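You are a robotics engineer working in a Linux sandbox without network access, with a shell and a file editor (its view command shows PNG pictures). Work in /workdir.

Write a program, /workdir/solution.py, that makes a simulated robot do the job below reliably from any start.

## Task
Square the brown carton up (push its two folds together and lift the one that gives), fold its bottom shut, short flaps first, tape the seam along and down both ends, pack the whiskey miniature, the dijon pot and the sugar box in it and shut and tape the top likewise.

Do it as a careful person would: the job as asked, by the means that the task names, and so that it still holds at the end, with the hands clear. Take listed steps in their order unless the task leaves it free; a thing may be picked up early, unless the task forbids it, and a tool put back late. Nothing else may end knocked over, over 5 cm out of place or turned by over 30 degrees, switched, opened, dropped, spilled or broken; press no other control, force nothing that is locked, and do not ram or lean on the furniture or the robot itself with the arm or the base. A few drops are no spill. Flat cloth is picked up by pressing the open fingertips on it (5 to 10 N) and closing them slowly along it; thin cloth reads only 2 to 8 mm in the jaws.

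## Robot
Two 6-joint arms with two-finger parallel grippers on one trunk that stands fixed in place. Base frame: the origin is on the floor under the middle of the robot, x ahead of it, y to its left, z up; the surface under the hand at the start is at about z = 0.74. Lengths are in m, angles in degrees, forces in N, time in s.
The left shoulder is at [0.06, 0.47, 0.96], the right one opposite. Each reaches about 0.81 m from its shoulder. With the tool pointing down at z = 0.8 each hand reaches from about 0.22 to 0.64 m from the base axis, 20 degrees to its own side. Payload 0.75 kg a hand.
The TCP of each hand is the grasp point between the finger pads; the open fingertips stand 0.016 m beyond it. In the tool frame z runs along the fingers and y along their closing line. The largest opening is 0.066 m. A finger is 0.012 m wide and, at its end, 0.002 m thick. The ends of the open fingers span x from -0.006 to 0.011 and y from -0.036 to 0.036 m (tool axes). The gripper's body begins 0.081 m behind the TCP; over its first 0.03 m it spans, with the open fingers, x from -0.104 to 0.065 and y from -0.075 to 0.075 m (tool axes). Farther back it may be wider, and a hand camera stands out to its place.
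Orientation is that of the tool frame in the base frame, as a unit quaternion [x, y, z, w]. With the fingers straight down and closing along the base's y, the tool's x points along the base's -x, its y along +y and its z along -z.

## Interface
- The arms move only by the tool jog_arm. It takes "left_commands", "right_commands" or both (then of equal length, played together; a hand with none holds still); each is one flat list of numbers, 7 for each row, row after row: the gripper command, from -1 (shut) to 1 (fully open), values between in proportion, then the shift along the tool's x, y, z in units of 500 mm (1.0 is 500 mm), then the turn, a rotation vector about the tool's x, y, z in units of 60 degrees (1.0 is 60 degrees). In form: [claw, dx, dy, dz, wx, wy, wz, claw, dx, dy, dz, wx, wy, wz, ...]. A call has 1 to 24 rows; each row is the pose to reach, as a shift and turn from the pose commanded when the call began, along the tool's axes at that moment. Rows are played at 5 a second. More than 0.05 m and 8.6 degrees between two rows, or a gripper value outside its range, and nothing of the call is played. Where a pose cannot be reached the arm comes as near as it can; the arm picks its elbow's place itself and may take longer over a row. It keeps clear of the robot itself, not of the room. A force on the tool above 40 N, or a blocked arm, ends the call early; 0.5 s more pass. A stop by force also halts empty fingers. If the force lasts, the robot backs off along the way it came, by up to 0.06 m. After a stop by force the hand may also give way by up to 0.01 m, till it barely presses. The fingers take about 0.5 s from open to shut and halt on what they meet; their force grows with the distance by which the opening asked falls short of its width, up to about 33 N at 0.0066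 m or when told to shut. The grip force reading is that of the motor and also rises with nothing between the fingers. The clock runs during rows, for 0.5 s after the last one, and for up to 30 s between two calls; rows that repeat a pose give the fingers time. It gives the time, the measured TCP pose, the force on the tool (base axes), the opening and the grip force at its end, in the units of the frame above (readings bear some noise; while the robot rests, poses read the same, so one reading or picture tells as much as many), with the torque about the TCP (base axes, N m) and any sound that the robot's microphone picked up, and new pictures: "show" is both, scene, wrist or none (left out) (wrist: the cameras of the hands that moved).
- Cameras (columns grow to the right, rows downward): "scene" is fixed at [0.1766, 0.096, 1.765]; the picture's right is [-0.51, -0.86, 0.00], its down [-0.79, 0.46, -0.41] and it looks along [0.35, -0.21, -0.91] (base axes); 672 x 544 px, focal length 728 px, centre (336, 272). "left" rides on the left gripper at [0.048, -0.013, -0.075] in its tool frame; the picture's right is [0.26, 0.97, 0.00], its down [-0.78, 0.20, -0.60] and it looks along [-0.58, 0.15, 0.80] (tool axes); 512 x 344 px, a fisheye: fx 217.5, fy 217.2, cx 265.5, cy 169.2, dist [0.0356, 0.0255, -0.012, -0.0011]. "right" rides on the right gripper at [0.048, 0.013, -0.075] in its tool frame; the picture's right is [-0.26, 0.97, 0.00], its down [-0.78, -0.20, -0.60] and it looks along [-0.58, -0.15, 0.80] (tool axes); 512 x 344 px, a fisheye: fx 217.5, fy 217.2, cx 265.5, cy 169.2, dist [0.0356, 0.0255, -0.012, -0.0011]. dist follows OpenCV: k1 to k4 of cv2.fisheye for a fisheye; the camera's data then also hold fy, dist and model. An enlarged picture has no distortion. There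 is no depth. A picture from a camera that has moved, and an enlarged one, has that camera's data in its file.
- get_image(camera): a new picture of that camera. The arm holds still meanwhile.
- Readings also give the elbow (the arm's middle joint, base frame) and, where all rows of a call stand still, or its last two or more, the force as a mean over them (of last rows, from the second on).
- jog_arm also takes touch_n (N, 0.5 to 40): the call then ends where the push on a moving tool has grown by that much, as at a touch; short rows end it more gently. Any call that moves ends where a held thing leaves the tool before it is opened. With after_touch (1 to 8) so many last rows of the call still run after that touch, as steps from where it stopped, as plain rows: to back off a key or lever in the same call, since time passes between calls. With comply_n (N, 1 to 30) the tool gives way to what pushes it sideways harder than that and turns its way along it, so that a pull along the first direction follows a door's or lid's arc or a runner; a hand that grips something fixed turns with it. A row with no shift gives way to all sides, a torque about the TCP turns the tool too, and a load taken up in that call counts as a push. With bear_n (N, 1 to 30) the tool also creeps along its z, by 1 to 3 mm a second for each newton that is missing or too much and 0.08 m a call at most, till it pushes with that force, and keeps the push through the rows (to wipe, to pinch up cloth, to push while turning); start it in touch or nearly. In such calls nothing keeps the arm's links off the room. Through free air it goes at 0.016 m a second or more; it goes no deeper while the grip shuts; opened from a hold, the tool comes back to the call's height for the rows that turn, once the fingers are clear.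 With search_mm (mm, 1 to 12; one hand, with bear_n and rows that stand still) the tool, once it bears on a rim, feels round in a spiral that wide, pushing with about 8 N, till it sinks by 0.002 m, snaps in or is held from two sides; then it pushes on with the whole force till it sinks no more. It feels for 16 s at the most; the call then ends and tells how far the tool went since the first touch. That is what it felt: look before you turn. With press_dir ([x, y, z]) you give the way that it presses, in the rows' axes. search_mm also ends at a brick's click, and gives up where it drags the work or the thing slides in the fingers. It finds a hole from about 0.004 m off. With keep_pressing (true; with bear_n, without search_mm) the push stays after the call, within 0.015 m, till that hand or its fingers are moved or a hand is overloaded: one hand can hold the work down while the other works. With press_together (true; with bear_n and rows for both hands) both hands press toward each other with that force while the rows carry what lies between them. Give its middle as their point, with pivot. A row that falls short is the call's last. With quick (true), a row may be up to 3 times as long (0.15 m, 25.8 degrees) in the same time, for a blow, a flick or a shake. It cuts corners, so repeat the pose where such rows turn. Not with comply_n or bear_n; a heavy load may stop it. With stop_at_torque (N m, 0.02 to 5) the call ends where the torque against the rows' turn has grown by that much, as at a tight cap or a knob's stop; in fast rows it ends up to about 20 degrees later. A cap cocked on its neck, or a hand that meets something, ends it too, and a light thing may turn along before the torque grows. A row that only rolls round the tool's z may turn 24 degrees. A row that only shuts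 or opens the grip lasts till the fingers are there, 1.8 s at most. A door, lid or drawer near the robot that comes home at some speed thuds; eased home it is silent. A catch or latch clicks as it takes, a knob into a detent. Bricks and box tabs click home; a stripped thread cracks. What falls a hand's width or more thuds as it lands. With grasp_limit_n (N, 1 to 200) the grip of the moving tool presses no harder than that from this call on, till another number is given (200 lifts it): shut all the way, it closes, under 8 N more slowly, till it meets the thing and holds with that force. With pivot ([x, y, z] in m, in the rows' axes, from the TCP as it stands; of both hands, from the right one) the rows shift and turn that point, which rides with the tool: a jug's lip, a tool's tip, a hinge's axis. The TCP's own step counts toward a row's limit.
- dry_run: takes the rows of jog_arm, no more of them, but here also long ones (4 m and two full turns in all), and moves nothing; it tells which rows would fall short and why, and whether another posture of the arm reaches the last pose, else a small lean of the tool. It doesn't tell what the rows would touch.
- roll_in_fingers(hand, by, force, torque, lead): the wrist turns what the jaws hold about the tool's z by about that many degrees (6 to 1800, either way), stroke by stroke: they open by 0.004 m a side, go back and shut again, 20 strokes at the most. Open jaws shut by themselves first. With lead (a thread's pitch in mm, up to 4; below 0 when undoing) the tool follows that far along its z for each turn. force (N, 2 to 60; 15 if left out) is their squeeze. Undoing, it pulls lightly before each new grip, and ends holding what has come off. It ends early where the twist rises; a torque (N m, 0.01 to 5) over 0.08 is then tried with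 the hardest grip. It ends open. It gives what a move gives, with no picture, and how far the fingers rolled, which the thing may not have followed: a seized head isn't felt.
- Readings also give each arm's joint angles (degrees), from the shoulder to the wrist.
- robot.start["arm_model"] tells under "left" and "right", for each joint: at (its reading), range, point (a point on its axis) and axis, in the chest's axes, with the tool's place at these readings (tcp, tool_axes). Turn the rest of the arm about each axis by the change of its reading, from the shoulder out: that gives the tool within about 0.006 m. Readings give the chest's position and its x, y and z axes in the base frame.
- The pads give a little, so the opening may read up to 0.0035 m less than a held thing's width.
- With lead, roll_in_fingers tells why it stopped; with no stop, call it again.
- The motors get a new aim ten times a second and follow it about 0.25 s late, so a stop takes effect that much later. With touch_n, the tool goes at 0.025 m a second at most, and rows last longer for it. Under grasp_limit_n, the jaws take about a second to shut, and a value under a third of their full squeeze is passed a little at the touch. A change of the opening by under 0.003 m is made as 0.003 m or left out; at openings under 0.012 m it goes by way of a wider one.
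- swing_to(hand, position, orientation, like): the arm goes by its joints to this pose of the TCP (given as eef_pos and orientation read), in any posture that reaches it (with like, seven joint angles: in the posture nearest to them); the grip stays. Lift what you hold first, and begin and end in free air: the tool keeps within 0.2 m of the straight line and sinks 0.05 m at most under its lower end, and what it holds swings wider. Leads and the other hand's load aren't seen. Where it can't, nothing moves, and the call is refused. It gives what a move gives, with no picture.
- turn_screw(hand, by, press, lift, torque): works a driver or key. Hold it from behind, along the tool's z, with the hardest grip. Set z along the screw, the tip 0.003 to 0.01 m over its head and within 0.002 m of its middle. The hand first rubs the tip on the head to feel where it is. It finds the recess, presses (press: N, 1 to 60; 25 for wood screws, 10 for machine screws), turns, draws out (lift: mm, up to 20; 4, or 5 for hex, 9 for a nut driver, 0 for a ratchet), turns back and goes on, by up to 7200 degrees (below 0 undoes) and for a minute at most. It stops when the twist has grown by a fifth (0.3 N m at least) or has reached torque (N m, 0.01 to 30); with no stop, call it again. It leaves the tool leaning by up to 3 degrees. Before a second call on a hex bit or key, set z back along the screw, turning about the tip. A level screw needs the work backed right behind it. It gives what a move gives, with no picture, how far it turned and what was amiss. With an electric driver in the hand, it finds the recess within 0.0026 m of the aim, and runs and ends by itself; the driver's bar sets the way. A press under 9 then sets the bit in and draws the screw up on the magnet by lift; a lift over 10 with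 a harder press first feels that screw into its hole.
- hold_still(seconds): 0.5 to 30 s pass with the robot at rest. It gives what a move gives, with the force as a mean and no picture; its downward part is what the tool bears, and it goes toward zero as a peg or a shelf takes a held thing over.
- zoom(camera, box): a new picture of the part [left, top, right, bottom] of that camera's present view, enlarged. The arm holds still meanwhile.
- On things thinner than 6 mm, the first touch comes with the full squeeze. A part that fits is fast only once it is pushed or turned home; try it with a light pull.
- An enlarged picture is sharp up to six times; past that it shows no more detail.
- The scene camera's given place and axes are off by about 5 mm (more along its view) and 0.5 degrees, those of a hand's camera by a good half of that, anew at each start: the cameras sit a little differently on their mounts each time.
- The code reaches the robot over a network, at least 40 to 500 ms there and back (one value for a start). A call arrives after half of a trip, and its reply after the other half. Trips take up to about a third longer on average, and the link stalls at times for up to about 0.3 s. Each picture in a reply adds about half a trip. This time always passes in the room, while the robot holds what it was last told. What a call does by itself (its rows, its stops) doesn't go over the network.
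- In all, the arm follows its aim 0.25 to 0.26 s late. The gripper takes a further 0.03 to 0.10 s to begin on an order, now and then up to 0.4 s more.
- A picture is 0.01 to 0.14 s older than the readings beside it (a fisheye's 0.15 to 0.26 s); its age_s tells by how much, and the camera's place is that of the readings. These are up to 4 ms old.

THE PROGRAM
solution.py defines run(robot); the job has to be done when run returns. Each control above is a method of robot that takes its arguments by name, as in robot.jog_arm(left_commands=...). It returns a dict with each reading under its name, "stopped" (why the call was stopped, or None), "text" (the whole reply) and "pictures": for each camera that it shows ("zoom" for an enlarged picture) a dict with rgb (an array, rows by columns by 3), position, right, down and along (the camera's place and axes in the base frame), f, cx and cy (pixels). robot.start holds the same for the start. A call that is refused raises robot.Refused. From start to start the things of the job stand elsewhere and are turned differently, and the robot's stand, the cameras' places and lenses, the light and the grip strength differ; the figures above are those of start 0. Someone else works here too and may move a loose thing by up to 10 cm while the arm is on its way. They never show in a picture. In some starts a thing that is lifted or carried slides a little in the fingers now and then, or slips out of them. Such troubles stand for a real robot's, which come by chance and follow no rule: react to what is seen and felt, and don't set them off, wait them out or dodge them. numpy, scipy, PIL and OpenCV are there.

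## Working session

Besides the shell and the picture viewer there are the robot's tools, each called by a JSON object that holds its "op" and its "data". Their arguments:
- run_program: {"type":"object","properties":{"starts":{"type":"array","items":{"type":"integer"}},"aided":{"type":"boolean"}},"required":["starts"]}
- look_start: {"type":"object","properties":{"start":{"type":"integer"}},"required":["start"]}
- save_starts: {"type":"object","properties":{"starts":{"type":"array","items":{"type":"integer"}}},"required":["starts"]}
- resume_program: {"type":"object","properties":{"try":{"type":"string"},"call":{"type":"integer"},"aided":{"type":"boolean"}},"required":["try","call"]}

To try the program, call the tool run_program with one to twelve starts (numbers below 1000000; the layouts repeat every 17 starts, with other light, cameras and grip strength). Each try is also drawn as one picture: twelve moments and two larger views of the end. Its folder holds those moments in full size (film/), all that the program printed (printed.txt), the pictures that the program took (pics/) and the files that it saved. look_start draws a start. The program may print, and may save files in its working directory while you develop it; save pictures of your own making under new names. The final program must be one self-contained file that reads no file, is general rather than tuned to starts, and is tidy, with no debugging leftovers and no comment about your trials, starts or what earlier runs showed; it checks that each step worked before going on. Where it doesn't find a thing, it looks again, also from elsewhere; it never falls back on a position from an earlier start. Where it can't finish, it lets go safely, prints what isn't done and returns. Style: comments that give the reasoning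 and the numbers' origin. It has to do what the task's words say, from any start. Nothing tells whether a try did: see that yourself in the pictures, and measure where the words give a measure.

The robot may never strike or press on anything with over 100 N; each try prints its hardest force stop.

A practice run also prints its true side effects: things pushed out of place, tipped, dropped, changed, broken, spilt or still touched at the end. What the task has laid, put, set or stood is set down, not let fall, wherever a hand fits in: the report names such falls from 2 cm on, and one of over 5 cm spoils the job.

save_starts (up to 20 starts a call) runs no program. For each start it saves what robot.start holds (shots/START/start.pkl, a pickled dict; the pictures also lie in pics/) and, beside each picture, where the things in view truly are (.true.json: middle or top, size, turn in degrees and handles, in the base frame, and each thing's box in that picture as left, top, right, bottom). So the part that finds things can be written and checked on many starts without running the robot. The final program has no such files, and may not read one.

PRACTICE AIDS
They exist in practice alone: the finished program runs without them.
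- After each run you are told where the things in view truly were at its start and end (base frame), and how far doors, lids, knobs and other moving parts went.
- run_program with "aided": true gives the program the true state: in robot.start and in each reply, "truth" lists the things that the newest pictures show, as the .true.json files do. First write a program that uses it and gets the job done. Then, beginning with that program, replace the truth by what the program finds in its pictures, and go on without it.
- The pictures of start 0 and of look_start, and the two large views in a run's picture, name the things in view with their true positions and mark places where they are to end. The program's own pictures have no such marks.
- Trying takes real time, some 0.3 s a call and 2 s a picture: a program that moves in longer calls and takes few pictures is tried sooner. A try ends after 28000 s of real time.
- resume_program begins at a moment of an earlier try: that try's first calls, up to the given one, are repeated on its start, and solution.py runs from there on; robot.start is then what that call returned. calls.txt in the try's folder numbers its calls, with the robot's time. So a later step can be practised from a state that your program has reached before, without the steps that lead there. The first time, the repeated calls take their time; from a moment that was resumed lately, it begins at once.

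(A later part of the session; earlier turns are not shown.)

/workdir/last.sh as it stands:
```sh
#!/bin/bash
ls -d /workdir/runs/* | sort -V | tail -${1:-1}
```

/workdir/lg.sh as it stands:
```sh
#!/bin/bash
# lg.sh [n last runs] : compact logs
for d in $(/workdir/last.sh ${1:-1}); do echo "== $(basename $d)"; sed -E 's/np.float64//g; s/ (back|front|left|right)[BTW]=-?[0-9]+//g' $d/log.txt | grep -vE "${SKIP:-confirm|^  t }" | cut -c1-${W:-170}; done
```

```bash
cd /workdir && SKIP="drag|press|zero|None" ./lg.sh 1; grep -h "let go" $(./last.sh 1)/log.txt | grep -o "leftW=[0-9]*"
```

```text
== 130_start104
  inspect l0.69 r0.69 s0.84 skew 0 [0, 0, 0, 0] # 220 
  set [(-2.0), (-0.4)] [(1.4), (9.1)] # 239
  touch [(0.9), (7.7)] 25 -12 # 240
  lift 9 -1.1 [-5. 22. 11.] [ -1. -18.  -6.] # 241
  lift 14 -2.0 [ 1. 16.  8.] [ -2. -18.  -4.] # 242
  lift 19 -4.7 [ 1. 16.  8.] [ -3. -18.  -3.] # 243
  lift 24 -7.9 [ 2. 15.  6.] [ -4. -16.  -2.] # 244
  lift 29 -11.8 [ 1. 15.  6.] [ -2. -16.   0.] # 245
  up 8.2 [-1. 12.  1.] [ -9. -17.   6.] # 246
  over # 248 true [ 0.374 -0.02   0.891] yaw 88.3 err [  -5.  -34. -139.] -87.6
  [stop] 251 stopped in row 13 (right hand): the force on the tool passed its limit at 61 N (the readings are from after the stop); t
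  let go # 254 true [ 0.362 -0.05   0.823] yaw 88.0 err [  7.  -4. -71.] -87.3
  inspect l0.76 r0.84 s0.87 skew 15 [0, 0, 0, -3] # 270 true [ 0.362 -0.05   0.823] yaw 88.0 err [ 3.  1. -1.] 0.1
  up 11.0 [-6.  7.  5.] [-6. -4.  2.] # 279
  over # 281 true [ 0.362 -0.08   0.821] yaw 88.0 err [ 4. 30.  1.] 0.1
  let go # 287 true [ 0.362 -0.092  0.815] yaw 88.6 err [ 4. 43.  8.] -0.5
  inspect l0.73 r0.84 s0.85 skew 31 [-3, 0, 3, -6] # 303 true [ 0.362 -0.092  0.815] yaw 88.6 err [4. 0. 0.] -0.1
  up 11.0 [-7.  7.  5.] [-6. -5.  2.] # 313
  over # 315 true [ 0.362 -0.11   0.817] yaw 88.6 err [ 4. 18. -2.] -0.1
  let go # 321 true [ 0.362 -0.116  0.815] yaw 87.8 err [ 4. 24.  0.] 0.7
  inspect l0.72 r0.83 s0.85 skew 31 [-3, 0, 3, -6] # 337 true [ 0.362 -0.116  0.815] yaw 87.8 err [4. 1. 0.] 0.0
  up 11.0 [-7.  9.  5.] [-6. -4.  3.] # 348
  over # 350 true [ 0.362 -0.13   0.818] yaw 87.7 err [ 4. 15. -3.] 0.0
  let go # 356 true [ 0.362 -0.136  0.815] yaw 87.5 err [ 3. 21.  0.] 0.3
  inspect l0.72 r0.81 s0.86 skew 31 [-3, 0, 0, -6] # 369 true [ 0.362 -0.136  0.815] yaw 87.5 err [4. 0. 0.] -0.0
  up 11.0 [-8.  9.  4.] [-7. -4.  1.] # 380
  over # 382 true [ 0.362 -0.152  0.819] yaw 87.2 err [ 4. 16. -4.] 0.2
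  let go # 388 true [ 0.362 -0.16   0.815] yaw 87.5 err [ 5. 23.  0.] -0.0
  inspect l0.73 r0.82 s0.85 skew 31 [-3, 0, 0, -9] # 402 true [ 0.362 -0.16   0.815] yaw 87.5 err [4. 1. 1.] -0.1
  up 11.0 [-8. 10.  4.] [-7. -3.  2.] # 412
  over # 414 true [ 0.362 -0.174  0.818] yaw 86.6 err [ 3. 15. -3.] 0.7
  let go # 420 true [ 0.36  -0.18   0.815] yaw 87.5 err [ 5. 22.  1.] -0.1
  inspect l0.72 r0.81 s0.84 skew 31 [-3, 0, 3, -9] # 434 true [ 0.36  -0.18   0.815] yaw 87.5 err [4. 1. 0.] 0.2
  up 11.0 [-8. 10.  4.] [-6. -4.  2.] # 445
  over # 447 true [ 0.361 -0.194  0.819] yaw 87.2 err [ 4. 15. -4.] 0.4
  let go # 453 true [ 0.361 -0.202  0.815] yaw 87.2 err [ 4. 22.  0.] 0.4
  inspect l0.74 r0.79 s0.84 skew 31 [-3, 0, 3, -6] # 468 true [ 0.361 -0.202  0.815] yaw 87.2 err [4. 1. 1.] 0.1
  up 11.0 [-7. 11.  4.] [-3. -2. -3.] # 476
  over # 478 true [ 0.362 -0.216  0.818] yaw 86.6 err [ 3. 16. -3.] 0.7
  let go # 484 true [ 0.36  -0.222  0.815] yaw 88.3 err [ 5. 22.  1.] -1.0
  inspect l0.70 r0.81 s0.82 skew 31 [-3, 0, 3, -6] # 500 true [ 0.36  -0.222  0.815] yaw 88.3 err [5. 0. 0.] 0.0
  TROUBLE the carton does not stay square Traceback (most recent call last):
  File "solution.py", line 2243, in attempt
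    step()
    ~~~~^^
  File "solution.py", line 2223, in <lambda>
    ('squaring the carton up', lambda: square_up(bench)),
                                       ~~~~~~~~~^^^^^^^
  File "solution.py", line 1483, in square_up
    raise Trouble('the carton does not stay square')
<run_path>.Trouble: the carton does not stay square
 # 500
  inspect l0.71 r0.79 s0.83 skew 31 [0, 0, 3, -6] # 517 true [ 0.36  -0.222  0.815] yaw 88.3 err [5. 0. 0.] -0.0
  up 11.0 [-9. 13.  4.] [-1. -2. -4.] # 527
  over # 529 true [ 0.358 -0.239  0.816] yaw 88.6 err [ 6. 16. -1.] -0.3
  let go # 535 true [ 0.357 -0.24   0.815] yaw -90.0 err [ 8. 17.  0.] -1.7
  inspect l0.71 r0.77 s0.84 skew 31 [0, 0, 0, -6] # 550 true [ 0.357 -0.24   0.815] yaw -90.0 err [4. 0. 0.] 0.3
  up 11.0 [-9. 15.  4.] [ 0. -0. -5.] # 561
  over # 563 true [ 0.357 -0.253  0.818] yaw -90.0 err [ 4. 14. -3.] 0.3
  let go # 569 true [ 0.348 -0.263  0.812] yaw -84.1 err [14. 24.  4.] -5.6
  inspect l0.72 r0.85 s0.86 skew 37 [-3, 0, 3, -6] # 586 true [ 0.348 -0.263  0.812] yaw -84.1 err [4. 0. 2.] 0.3
  up 11.0 [-9. 16.  4.] [ 7. -1. -4.] # 596
  [stop] 597 stopped in row 19 (left hand): the force on the tool passed its limit at 40 N (the readings are from after the stop); th
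  let go # 600 true [ 0.354 -0.268  0.819] yaw -85.2 err [-2.  5. -5.] 1.4
  inspect l0.71 r0.82 s0.86 skew 25 [-3, 0, 3, -3] # 615 true [ 0.354 -0.268  0.819] yaw -85.2 err [4. 0. 1.] 0.3
  up 11.0 [-11.  29.   7.] [  8. -12.  -0.] # 626
  [stop] 627 stopped in row 22 (left hand): the force on the tool passed its limit at 40 N (the readings are from after the stop); th
  let go # 630 true [ 0.362 -0.239  0.821] yaw 84.1 err [ -4. -28.  -2.] 11.0
  inspect l0.74 r0.83 s0.87 skew 16 [-3, 0, 0, -3] # 648 true [ 0.362 -0.233  0.822] yaw 83.8 err [5. 0. 0.] 0.4
  up 11.0 [-14.  34.   7.] [ -8. -15.  13.] # 657
  over # 659 true [ 0.374 -0.242  0.892] yaw 79.4 err [ -7.   9. -69.] 4.8
  let go # 665 true [ 0.365 -0.236  0.818] yaw 83.8 err [2. 3. 5.] 0.4
  inspect l0.74 r0.80 s0.84 skew 26 [-3, 0, 0, -3] # 680 true [ 0.365 -0.236  0.818] yaw 83.8 err [4. 0. 1.] -0.2
  up 11.0 [-11.  16.   4.] [ 0. -1. -4.] # 691
  over # 693 true [ 0.362 -0.253  0.819] yaw 83.5 err [ 7. 17. -0.] 0.1
  let go # 699 true [ 0.317 -0.282  0.808] yaw -78.6 err [52. 46. 11.] -17.7
  inspect l0.72 r0.82 s0.73 skew 40 [-6, 6, 0, 0] # 716 true [ 0.317 -0.282  0.808] yaw -78.6 err [ 5. -0. -1.] -0.1
  up 11.0 [-6. 14.  4.] [ 7. -2. -3.] # 724
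  over # 726 true [ 0.322 -0.304  0.81 ] yaw -78.9 err [-0. 22. -3.] 0.2
  let go # 732 true [ 0.322 -0.31   0.803] yaw -76.3 err [ 0. 29.  4.] -2.4
  inspect l0.73 r0.80 s0.73 skew 47 [0, 6, 3, 0] # 746 true [ 0.322 -0.31   0.803] yaw -76.3 err [5. 1. 1.] 0.2
  up 11.0 [-6. 16.  3.] [ 8. -2. -2.] # 757
  over # 759 true [ 0.323 -0.318  0.814] yaw -75.2 err [  4.   9. -10.] -0.9
  let go # 765 true [ 0.326 -0.311  0.804] yaw -80.1 err [1. 1. 1.] 4.0
  inspect l0.75 r0.80 s0.77 skew 47 [0, 6, 3, 0] # 782 true [ 0.326 -0.311  0.804] yaw -80.1 err [5. 0. 1.] 0.3
  TROUBLE the carton does not stay square Traceback (most recent call last):
  File "solution.py", line 2243, in attempt
    step()
    ~~~~^^
  File "solution.py", line 2223, in <lambda>
    ('squaring the carton up', lambda: square_up(bench)),
                                       ~~~~~~~~~^^^^^^^
  File "solution.py", line 1483, in square_up
    raise Trouble('the carton does not stay square')
<run_path>.Trouble: the carton does not stay square
 # 782
  inspect l0.74 r0.81 s0.78 skew 47 [0, 6, 3, 0] # 799 true [ 0.326 -0.311  0.804] yaw -80.1 err [5. 1. 1.] 0.4
  up 11.0 [-6. 17.  3.] [ 7. -2. -4.] # 807
  [stop] 808 stopped in row 16 (left hand): the force on the tool passed its limit at 40 N (the readings are from after the stop); th
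  let go # 811 true [ 0.33  -0.312  0.816] yaw -79.5 err [  1.   2. -12.] -0.2
  inspect l0.73 r0.83 s0.83 skew 30 [-3, 3, 0, -6] # 825 true [ 0.33  -0.312  0.816] yaw -79.5 err [ 5. -0. -0.] 0.1
  up 11.0 [-9. 22.  5.] [ 8. -3. -3.] # 834
  let go # 837 true [ 0.332 -0.322  0.818] yaw -79.0 err [ 2. 10. -2.] -0.5
  inspect l0.75 r0.82 s0.85 skew 26 [0, 3, 0, -9] # 855 true [ 0.332 -0.322  0.818] yaw -79.0 err [5. 0. 1.] -0.1
  let go # 866 true [ 0.332 -0.322  0.818] yaw -79.0 err [5. 0. 1.] -0.1
  inspect l0.76 r0.79 s0.85 skew 26 [0, 3, 0, -9] # 881 true [ 0.332 -0.322  0.818] yaw -79.0 err [5. 0. 1.] -0.1
  let go # 891 true [ 0.332 -0.322  0.818] yaw -79.0 err [5. 0. 1.] -0.1
  inspect l0.76 r0.80 s0.85 skew 26 [0, 3, 0, -9] # 907 true [ 0.332 -0.322  0.818] yaw -79.0 err [ 5. -0.  1.] -0.1
  let go # 917 true [ 0.332 -0.322  0.818] yaw -79.0 err [ 5. -0.  1.] -0.1
  inspect l0.76 r0.78 s0.86 skew 26 [0, 3, 0, -9] # 932 true [ 0.332 -0.322  0.818] yaw -79.0 err [ 5. -0.  1.] -0.0
  let go # 943 true [ 0.332 -0.322  0.818] yaw -79.0 err [ 5. -0.  1.] -0.0
  inspect l0.76 r0.80 s0.85 skew 26 [0, 3, 0, -9] # 960 true [ 0.332 -0.322  0.818] yaw -79.0 err [ 5. -0.  1.] 0.1
  let go # 971 true [ 0.332 -0.322  0.818] yaw -79.0 err [ 5. -0.  1.] 0.1
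  inspect l0.76 r0.82 s0.85 skew 27 [0, 3, 0, -9] # 989 true [ 0.332 -0.322  0.818] yaw -79.0 err [ 5. -0.  1.] -0.1
  let go # 1000 true [ 0.332 -0.322  0.818] yaw -79.0 err [ 5. -0.  1.] -0.1
  inspect l0.75 r0.79 s0.83 skew 27 [0, 3, 3, -6] # 1017 true [ 0.332 -0.322  0.818] yaw -79.0 err [5. 0. 2.] -0.4
  TROUBLE the carton does not stay square Traceback (most recent call last):
  File "solution.py", line 2243, in attempt
    step()
    ~~~~^^
  File "solution.py", line 2223, in <lambda>
    ('squaring the carton up', lambda: square_up(bench)),
                                       ~~~~~~~~~^^^^^^^
  File "solution.py", line 1483, in square_up
    raise Trouble('the carton does not stay square')
<run_path>.Trouble: the carton does not stay square
 # 1017
   # 1026 true [ 0.332 -0.322  0.818] yaw -79.0 err [5. 0. 2.] -0.4
leftW=74
leftW=58
leftW=58
leftW=58
leftW=58
leftW=58
leftW=58
leftW=58
leftW=58
leftW=53
leftW=65
leftW=70
leftW=63
leftW=48
leftW=42
leftW=43
leftW=59
leftW=63
leftW=63
leftW=63
leftW=63
leftW=63
leftW=63
leftW=63
```

```bash
cd /workdir && wc -l src/*.py && cat src/i_erect.py
```

```text
   175 src/a_geometry.py
   304 src/b_rig.py
   116 src/c_fit.py
   154 src/d_things.py
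   113 src/e_find.py
   167 src/f_sight.py
   178 src/g_bench.py
   216 src/h_goods.py
   250 src/i_erect.py
   245 src/j_flaps.py
   292 src/k_tape.py
    69 src/z_job.py
  2279 total


# ---------------------------------------------------------------------------
# Squaring the carton up and turning it
# ---------------------------------------------------------------------------

ON_FLAPS = HINGE_LONG + FLAP  # height of the carton's middle over the board: on the ends of its open flaps,
ON_BOTTOM = 0.054  # and on its shut bottom
# Fingertips aimed this near to the middle, 8 and 5 mm into the walls, hold the carton by its ends or its sides.
END_GAP, SIDE_GAP = LONG + CARD / 2 - 0.008, SHORT + CARD / 2 - 0.005
ROLL, ASKEW = 20, 20  # hands rolled by the first have joint travel left for a carton that is turned by the second


def slanted(arm, tilt):
    """Tool axes that point down and in from the arm's own side, closing along y."""
    return rot(X, -arm.out[1] * tilt) @ DOWN


def draw_in(bench):
    """Slide the flat carton, under a fingertip, to where both hands reach its folds."""
    rig, arm = bench.rig, bench.right
    for attempt in range(5):
        bench.find_flat()
        # The right hand has to clear the gun, and the left one needs board under it.
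        way = bench.place(np.clip(-0.11, *bench.board[1, 3] + [0.1, 0.19]), BOARD) - bench.carton[:3, 3]
        if norm(way[:2]) < 0.03:
            return
        T = tip_at(put(bench.carton, [0, 0, 0.012]) + 0.03 * level(way), slanted(arm, 20))
        rig.travel({arm: shift(T, 0.02 * Z)}, {arm: SHUT}, Goods.LOW)
        # Aiming 11 mm too low presses with about 11 N; twice that away from the shoulder, where the tip digs in.
        outward = max(0.0, level(way) @ level(T[:3, 3] - arm.shoulder))
        rig.go({arm: shift(T, -(0.011 - 0.006 * outward + 0.001 * attempt) * Z)}, step=0.006)
        dbg('press', round(outward, 1), arm.force.round())
        for _ in range(3):  # the dragging finger trails its command
            rig.by({arm: (T[:3, 3] + way - arm.pose[:3, 3]) * [1, 1, 0]}, step=0.015)
            dbg('drag', arm.force.round(), ((arm.pose - arm.goal)[:3, 3] * 1e3).round())
        rig.by({arm: 0.05 * Z})
    raise Trouble('the flat carton does not slide to the middle')


def square_up(bench):
    """Push the folds together, lift the right one, which gives, and bend the creases past square."""
    # The flat carton gives only if the right fold is pushed just over its crease, which lies 8.4 mm up.
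    for height in (0.0094, 0.0102, 0.0086, 0.0094, 0.011, 0.0078, 0.009, 0.0098):
        if bench.flat:
            draw_in(bench)
            bench.inspect()
        opener = Opener(bench)
        try:
            if opener.buckle(height) if bench.flat else opener.take_up():
                opener.swing()
        except Trouble as why:
            print(f'Squaring up again: {why}')
        opener.let_go()
        bench.find_lying(opener.flat)
        if not bench.flat:
            bench.inspect()
            if abs(bench.skew) <= 8:
                return
    raise Trouble('the carton does not stay square')


class Opener:
    """Opens the carton between both hands. The fingers are shut, since one alone wedges itself into a fold.

    The long wall on the board stays there: the left hand stops it, and the right one swings the rest up.
    """

    def __init__(self, bench):
        self.rig, self.left, self.right = bench.rig, bench.left, bench.right
        self.push = 0.011  # the arms are soft: aiming this far into both folds presses with about 15 N
        self.flat = bench.carton if bench.flat else bench.carton @ inv(bench.lying(bench.skew))  # its frame when flat
        self.flat[2, 3] = BOARD
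        self.angle = 0 if bench.flat else 90 - bench.skew
        self.zero = dict.fromkeys(bench.arms, 0.0)  # where each hand feels the board

    def at(self, arm, inward, z, tilt=35):
        return self.flat @ tip_at((FOLD - inward) * arm.out + (z + self.zero[arm]) * Z, slanted(arm, tilt))

    def tip(self, arm):
        return put(inv(self.flat) @ arm.pose, FINGERTIP * Z) - self.zero[arm] * Z

    def rising(self, angle, push):
        """The right fold, which swings up about the short wall's lower crease, 0.14 m from it."""
        return self.at(self.right, push + 0.14 * (1 - cos(angle)), 0.005 + 0.14 * sin(angle),
                       np.interp(angle, [22, 80], [35, 45]))

    def lifting(self, angle, push):
        """The left fold, which swings up about the other end of the long wall, 0.2 m from it."""
        return self.at(self.left, push + 0.2 * (1 - cos(angle)), 0.2 * sin(angle), 35 + min(10, angle / 2))

    def ease(self, most):
        """Push less if the hands read more than that; a firm push drives the fingertips into the folds."""
        firm = (self.left.force[1] - self.right.force[1]) / 2
        self.push = max(0.006, self.push - 0.0005 * max(0.0, firm - most))

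    def take_up(self):
        """Bring the shut fingertips beside both folds."""
        ready = {self.left: self.lifting(0, -0.016), self.right: self.rising(self.angle, -0.016)}
        self.rig.travel({arm: shift(T, 0.03 * Z) for arm, T in ready.items()}, dict.fromkeys(ready, SHUT),
                        Goods.LOW + 0.15 * sin(self.angle))
        self.rig.reach({arm: shift(T, 0.002 * Z) for arm, T in ready.items()})
        return True

    def buckle(self, height):
        """Start the flat carton opening; False if it does not give."""
        rig, left, right = self.rig, self.left, self.right
        self.take_up()
        # A millimetre matters here, so both hands feel for the board. A tip's corner is 1 mm under its middle.
        for arm in rig.arms:
            for z in np.arange(-0.001, -0.012, -0.0015):
                before = self.tip(arm)[2]
                rig.go({arm: self.at(arm, -0.016, z)}, step=0.004, rest=1)
                if self.tip(arm)[2] > max(z + 0.003, before - 0.0004):
                    break
            dbg('zero', round(z * 1e3, 1), arm.force.round())
            self.zero[arm] = self.tip(arm)[2] - 0.0011
        rig.go({arm: self.at(arm, -0.016, 0.02) for arm in rig.arms}, step=0.008)
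        # A moving hand does not keep its height, so the right one stands still and the carton is pushed onto it.
        aim_at = height + 0.004
        rig.go({left: self.at(left, -0.009, -0.001), right: self.at(right, -0.006, aim_at)}, step=0.004)
        for _ in range(8):
            lacking = height - self.tip(right)[2]
            if abs(lacking) < 0.0004:
                break
            aim_at += 0.7 * lacking
            rig.go({right: self.at(right, -0.006, aim_at)}, step=0.002)
        dbg('set', [round(z * 1e3, 1) for z in self.zero.values()], [round(self.tip(a)[2] * 1e3, 1) for a in rig.arms])
        self.flat = shift(self.flat, -0.008 * self.flat[:3, 1])
        rig.go({left: self.at(left, 0.008, -0.001)}, step=0.004)
        across = norm(self.tip(left) - self.tip(right))
        self.ease(14)
        dbg('touch', [round(self.tip(a)[2] * 1e3, 1) for a in rig.arms], round(left.force[1]), round(right.force[1]))
        for self.angle in (9, 14, 19, 24, 29):
            rig.go({left: self.lifting(0, self.push), right: self.rising(self.angle, self.push)}, step=0.004)
            dbg('lift', self.angle, round((norm(self.tip(left) - self.tip(right)) - across) * 1e3, 1), left.force.round(), right.force.round())
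            # It gives at about 15 N, or not at all.
            if -right.force[1] > 23:
                break
            self.ease(19)
        # Open by that much, it is 10 mm shorter from fold to fold; fingers that slipped off feel nothing.
        if norm(self.tip(left) - self.tip(right)) < across - 0.007 and 5 < norm(right.force) and self.angle == 29:
            return True
        rig.go({left: self.at(left, 0.004, 0.001), right: self.at(right, 0.004, height)}, step=0.004)
        return False

    def swing(self):
        rig, left, right, push = self.rig, self.left, self.right, self.push
        angles = [a for a in (20, 35, 50, 65, 80) if a >= min(self.angle, 80)]
        rig.go({left: self.lifting(0, push), right: [self.rising(a, push) for a in angles]}, step=0.008)
        dbg('up', round(push * 1e3, 1), left.force.round(), right.force.round())
        # The creases spring back by 45 degrees, so the carton is folded on by that much the other way.
        angles = (10, 25, 35, 42, 44)
        rig.go({left: [self.lifting(a, push + 0.003) for a in angles],
                right: [self.rising(min(88, 80 + a / 3), push + 0.003) for a in angles]}, step=0.008)
        dbg('over', left.force.round(), right.force.round(), peek('over', 'left'))
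        rig.go({left: [self.lifting(a, push) for a in (40, 30, 20, 10)]}, step=0.008)
        rig.go({left: self.lifting(2, push - 0.005), right: self.rising(84, push - 0.01)}, step=0.008)
        # The opened fold may have nipped the right fingertips. Going back along its arc, they then drag it
        # down, bearing on the wall, till it lets them go; if they are free, they only pass through the air.
        rig.go({left: self.lifting(2, -0.015),
                right: [shift(self.rising(a, 0), -0.01 * Z) for a in range(75, 34, -10)]}, step=0.008)

    def let_go(self):
        self.rig.by({arm: 0.02 * arm.out + 0.002 * Z for arm in self.rig.arms}, step=0.006)
        self.rig.by({arm: 0.02 * arm.out + 0.02 * Z for arm in self.rig.arms}, step=0.008)
        dbg(peek('let go', 'right'))


def clamping(bench, middle, roll, lift, gap, yaw=0.0):
    """Both hands with their fingertips toward each other, gap off the middle, the wrists lifted a little."""
    poses, yaw = {}, np.clip(yaw, -ASKEW, ASKEW)
    for arm in bench.arms:
        R = rot(X, arm.out[1] * lift) @ rot(Y, roll) @ aim(-arm.out, arm.out[1] * X)
        poses[arm] = pose(middle, rot(Z, yaw)) @ tip_at(gap * arm.out, R)
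    return poses


def clamp(bench, middle, roll, gap, yaw):
    """Take the carton between two walls. Two fingertips on one side and one on the other keep it from spinning.

    The hands come down clear of flaps that hang outward; at the board, the wrists are
    lifted by 12 degrees for the cameras to clear it.
    """
    rig = bench.rig
    rig.travel(clamping(bench, middle + 0.03 * Z, roll, 25, gap + 0.085, yaw), {bench.left: OPEN, bench.right: SHUT})
    rig.reach(clamping(bench, middle, roll, 12, gap + 0.026, yaw))
    rig.go(clamping(bench, middle, roll, 12, gap, yaw), step=0.004)


def lead(bench, way, step):
    """Move both hands through a list of clampings."""
    bench.rig.go({arm: [poses[arm] for poses in way] for arm in bench.arms}, step=step)


def unclamp(bench, middle, roll, lift, gap, yaw=0.0):
    lead(bench, [clamping(bench, middle, roll, lift, gap + 0.03, yaw),
                 clamping(bench, middle + 0.02 * Z, roll, lift + 10, gap + 0.085, yaw)], 0.01)


def turn_between(bench, start, yaw, gap, rolls, high, end):
    """Carry the carton from start to end between the hands, and roll it on the way."""
    first, last, lift = rolls[0], rolls[-1], 12 if end[2] < 0.85 else 0
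    clamp(bench, start, first, gap, yaw)
    lead(bench, [clamping(bench, start + 0.03 * Z, first, 10, gap, yaw)]
         + [clamping(bench, np.array([*end[:2], high]), roll, 0, gap) for roll in rolls]
         + [clamping(bench, end + 0.012 * Z, last, lift, gap)], 0.012)
    bench.rig.go(clamping(bench, end - 0.002 * Z, last, lift, gap), step=0.004)
    unclamp(bench, end, last, lift, gap)


def stand_on_flaps(bench):
    """Stand the carton on its top flaps, bottom up."""
    if bench.carton[2, 2] < 0.7:
        B, end = bench.carton, bench.place(-0.04, BOARD + ON_FLAPS)
        bench.turning = pose(end, rot(Z, -90)), bench.skew, bench.upper, bench.lower
        turn_between(bench, B[:3, 3], heading(B[:3, 0]) + 90, END_GAP, ROLL + np.arange(0, 91, 30),
                     end[2] + 0.05, end)
        bench.assume(*bench.turning)
        bench.inspect()
    bench.turning = None


def turn_over(bench):
    """Turn the carton onto its taped bottom. It is held off its middle, so that the hands end clear of the board."""
    if not bench.lower:
        B, end = bench.carton, bench.station(ON_BOTTOM)[:3, 3]
        bench.turning = pose(end), -bench.skew, dict.fromkeys(SIDE_OF, 0.0), 90.0
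        turn_between(bench, B[:3, 3] - 0.02 * Z, heading(B[:3, 0]), SIDE_GAP, range(180, -1, -30), 0.925,
                     end + 0.02 * Z)
        bench.assume(*bench.turning)
        bench.inspect()
    bench.turning = None


def bring(bench, end=None):
    """Slide the standing carton, between its long walls, to the pose end or else to its station."""
    end = bench.station(bench.carton[2, 3] - BOARD) if end is None else end
    for _ in range(4):
        if bench.is_at(end):
            return
        B = bench.carton
        way = [shift(blend(B, end, t), max(0.0, 0.825 - end[2, 3]) * Z) for t in np.linspace(0, 1, 5)]
        way = [(T[:3, 3], heading(T[:3, 0])) for T in way]
        clamp(bench, way[0][0], ROLL, SIDE_GAP, way[0][1])
        lead(bench, [clamping(bench, middle, ROLL, 12, SIDE_GAP, yaw) for middle, yaw in way], 0.006)
        unclamp(bench, way[-1][0], ROLL, 12, SIDE_GAP, way[-1][1])
        bench.expect(end)
        bench.inspect()
    raise Trouble('the carton does not slide into place')
```

```bash
cd /workdir && cat src/z_job.py && cat dev/go.py dev/exp.py && cat build.sh
```

```text
class Job:
    def __init__(self, robot):
        self.bench = Bench(robot)
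        self.goods = Goods(self.bench)
        self.gun = Gun(self.bench)

    def steps(self):
        bench = self.bench
        return [('finding the carton', bench.calibrate),
                ('setting the goods aside', self.goods.set_aside),
                ('squaring the carton up', lambda: square_up(bench)),
                ('standing it bottom up', lambda: stand_on_flaps(bench)),
                ("folding the bottom's short flaps", lambda: fold_bottom_ends(bench)),
                ('turning it lengthwise', lambda: turn_lengthwise(bench)),
                ("folding the bottom's long flaps", lambda: fold_sides(bench)),
                ('taping the bottom', lambda: tape_seam(bench, self.gun)),
                ('turning the carton over', lambda: turn_over(bench)),
                ('opening its top', lambda: open_top(bench)),
                ('packing the goods', self.goods.pack),
                ('shutting the top', lambda: fold_top(bench)),
                ('taping the top', lambda: tape_seam(bench, self.gun)),
                ('leaving the tape gun in its place', self.gun.leave),
                ('taking the hands clear', bench.rest)]

    def attempt(self, name, step):
        """Do a step; after trouble, let go, look at the carton afresh and take the step up again."""
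        for again in range(3):
            try:
                if again:
                    self.bench.look_again()
                step()
                return True
            except (Trouble, self.bench.rig.robot.Refused) as why:
                print(f'Trouble with {name}: {why}.')
                dbg('TROUBLE', why, traceback.format_exc()[-500:])
                self.let_go()
        return False

    def let_go(self):
        """Set down what the hands hold and take them clear, as far as that can be done."""
        bench, rig = self.bench, self.bench.rig

        def set_down():
            for arm in bench.arms:
                if arm.holding:
                    arm.holding = None
                    rig.feel(arm, shift(arm.goal, (TABLE + 0.02 - arm.goal[2, 3]) * Z), 5, 0.0)

        def back_off():
            rig.grip({arm: min(OPEN, arm.opening + 0.012) for arm in bench.arms})
            rig.by({arm: -0.06 * arm.goal[:3, 2] for arm in bench.arms}, step=0.01)

        for tidy in [self.gun.put_back] * self.gun.is_raised() + [set_down, back_off, bench.rest]:
            try:
                tidy()
            except (Trouble, rig.robot.Refused) as why:
                print(f'While letting go: {why}')


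def run(robot):
    job = Job(robot)
    steps = job.steps()
    for i, (name, step) in enumerate(steps):
        if not job.attempt(name, step):
            print('Not done: ' + '; '.join(name for name, _ in steps[i:]) + '.')
            return
    print('The carton is packed and taped at both ends.')
def run(robot):
    drive(robot)
def run(robot):
    drive(robot,4)
#!/bin/bash
# build.sh [exp]  : solution.py = parts (+ shim + experiment)
cd /workdir
if [ -z "$1" ]; then cat src/*.py | grep -v '^ *dbg(' > solution.py; else cat src/*.py dev/shim.py dev/$1.py > solution.py; fi
python3 -m py_compile solution.py && wc -l solution.py
```

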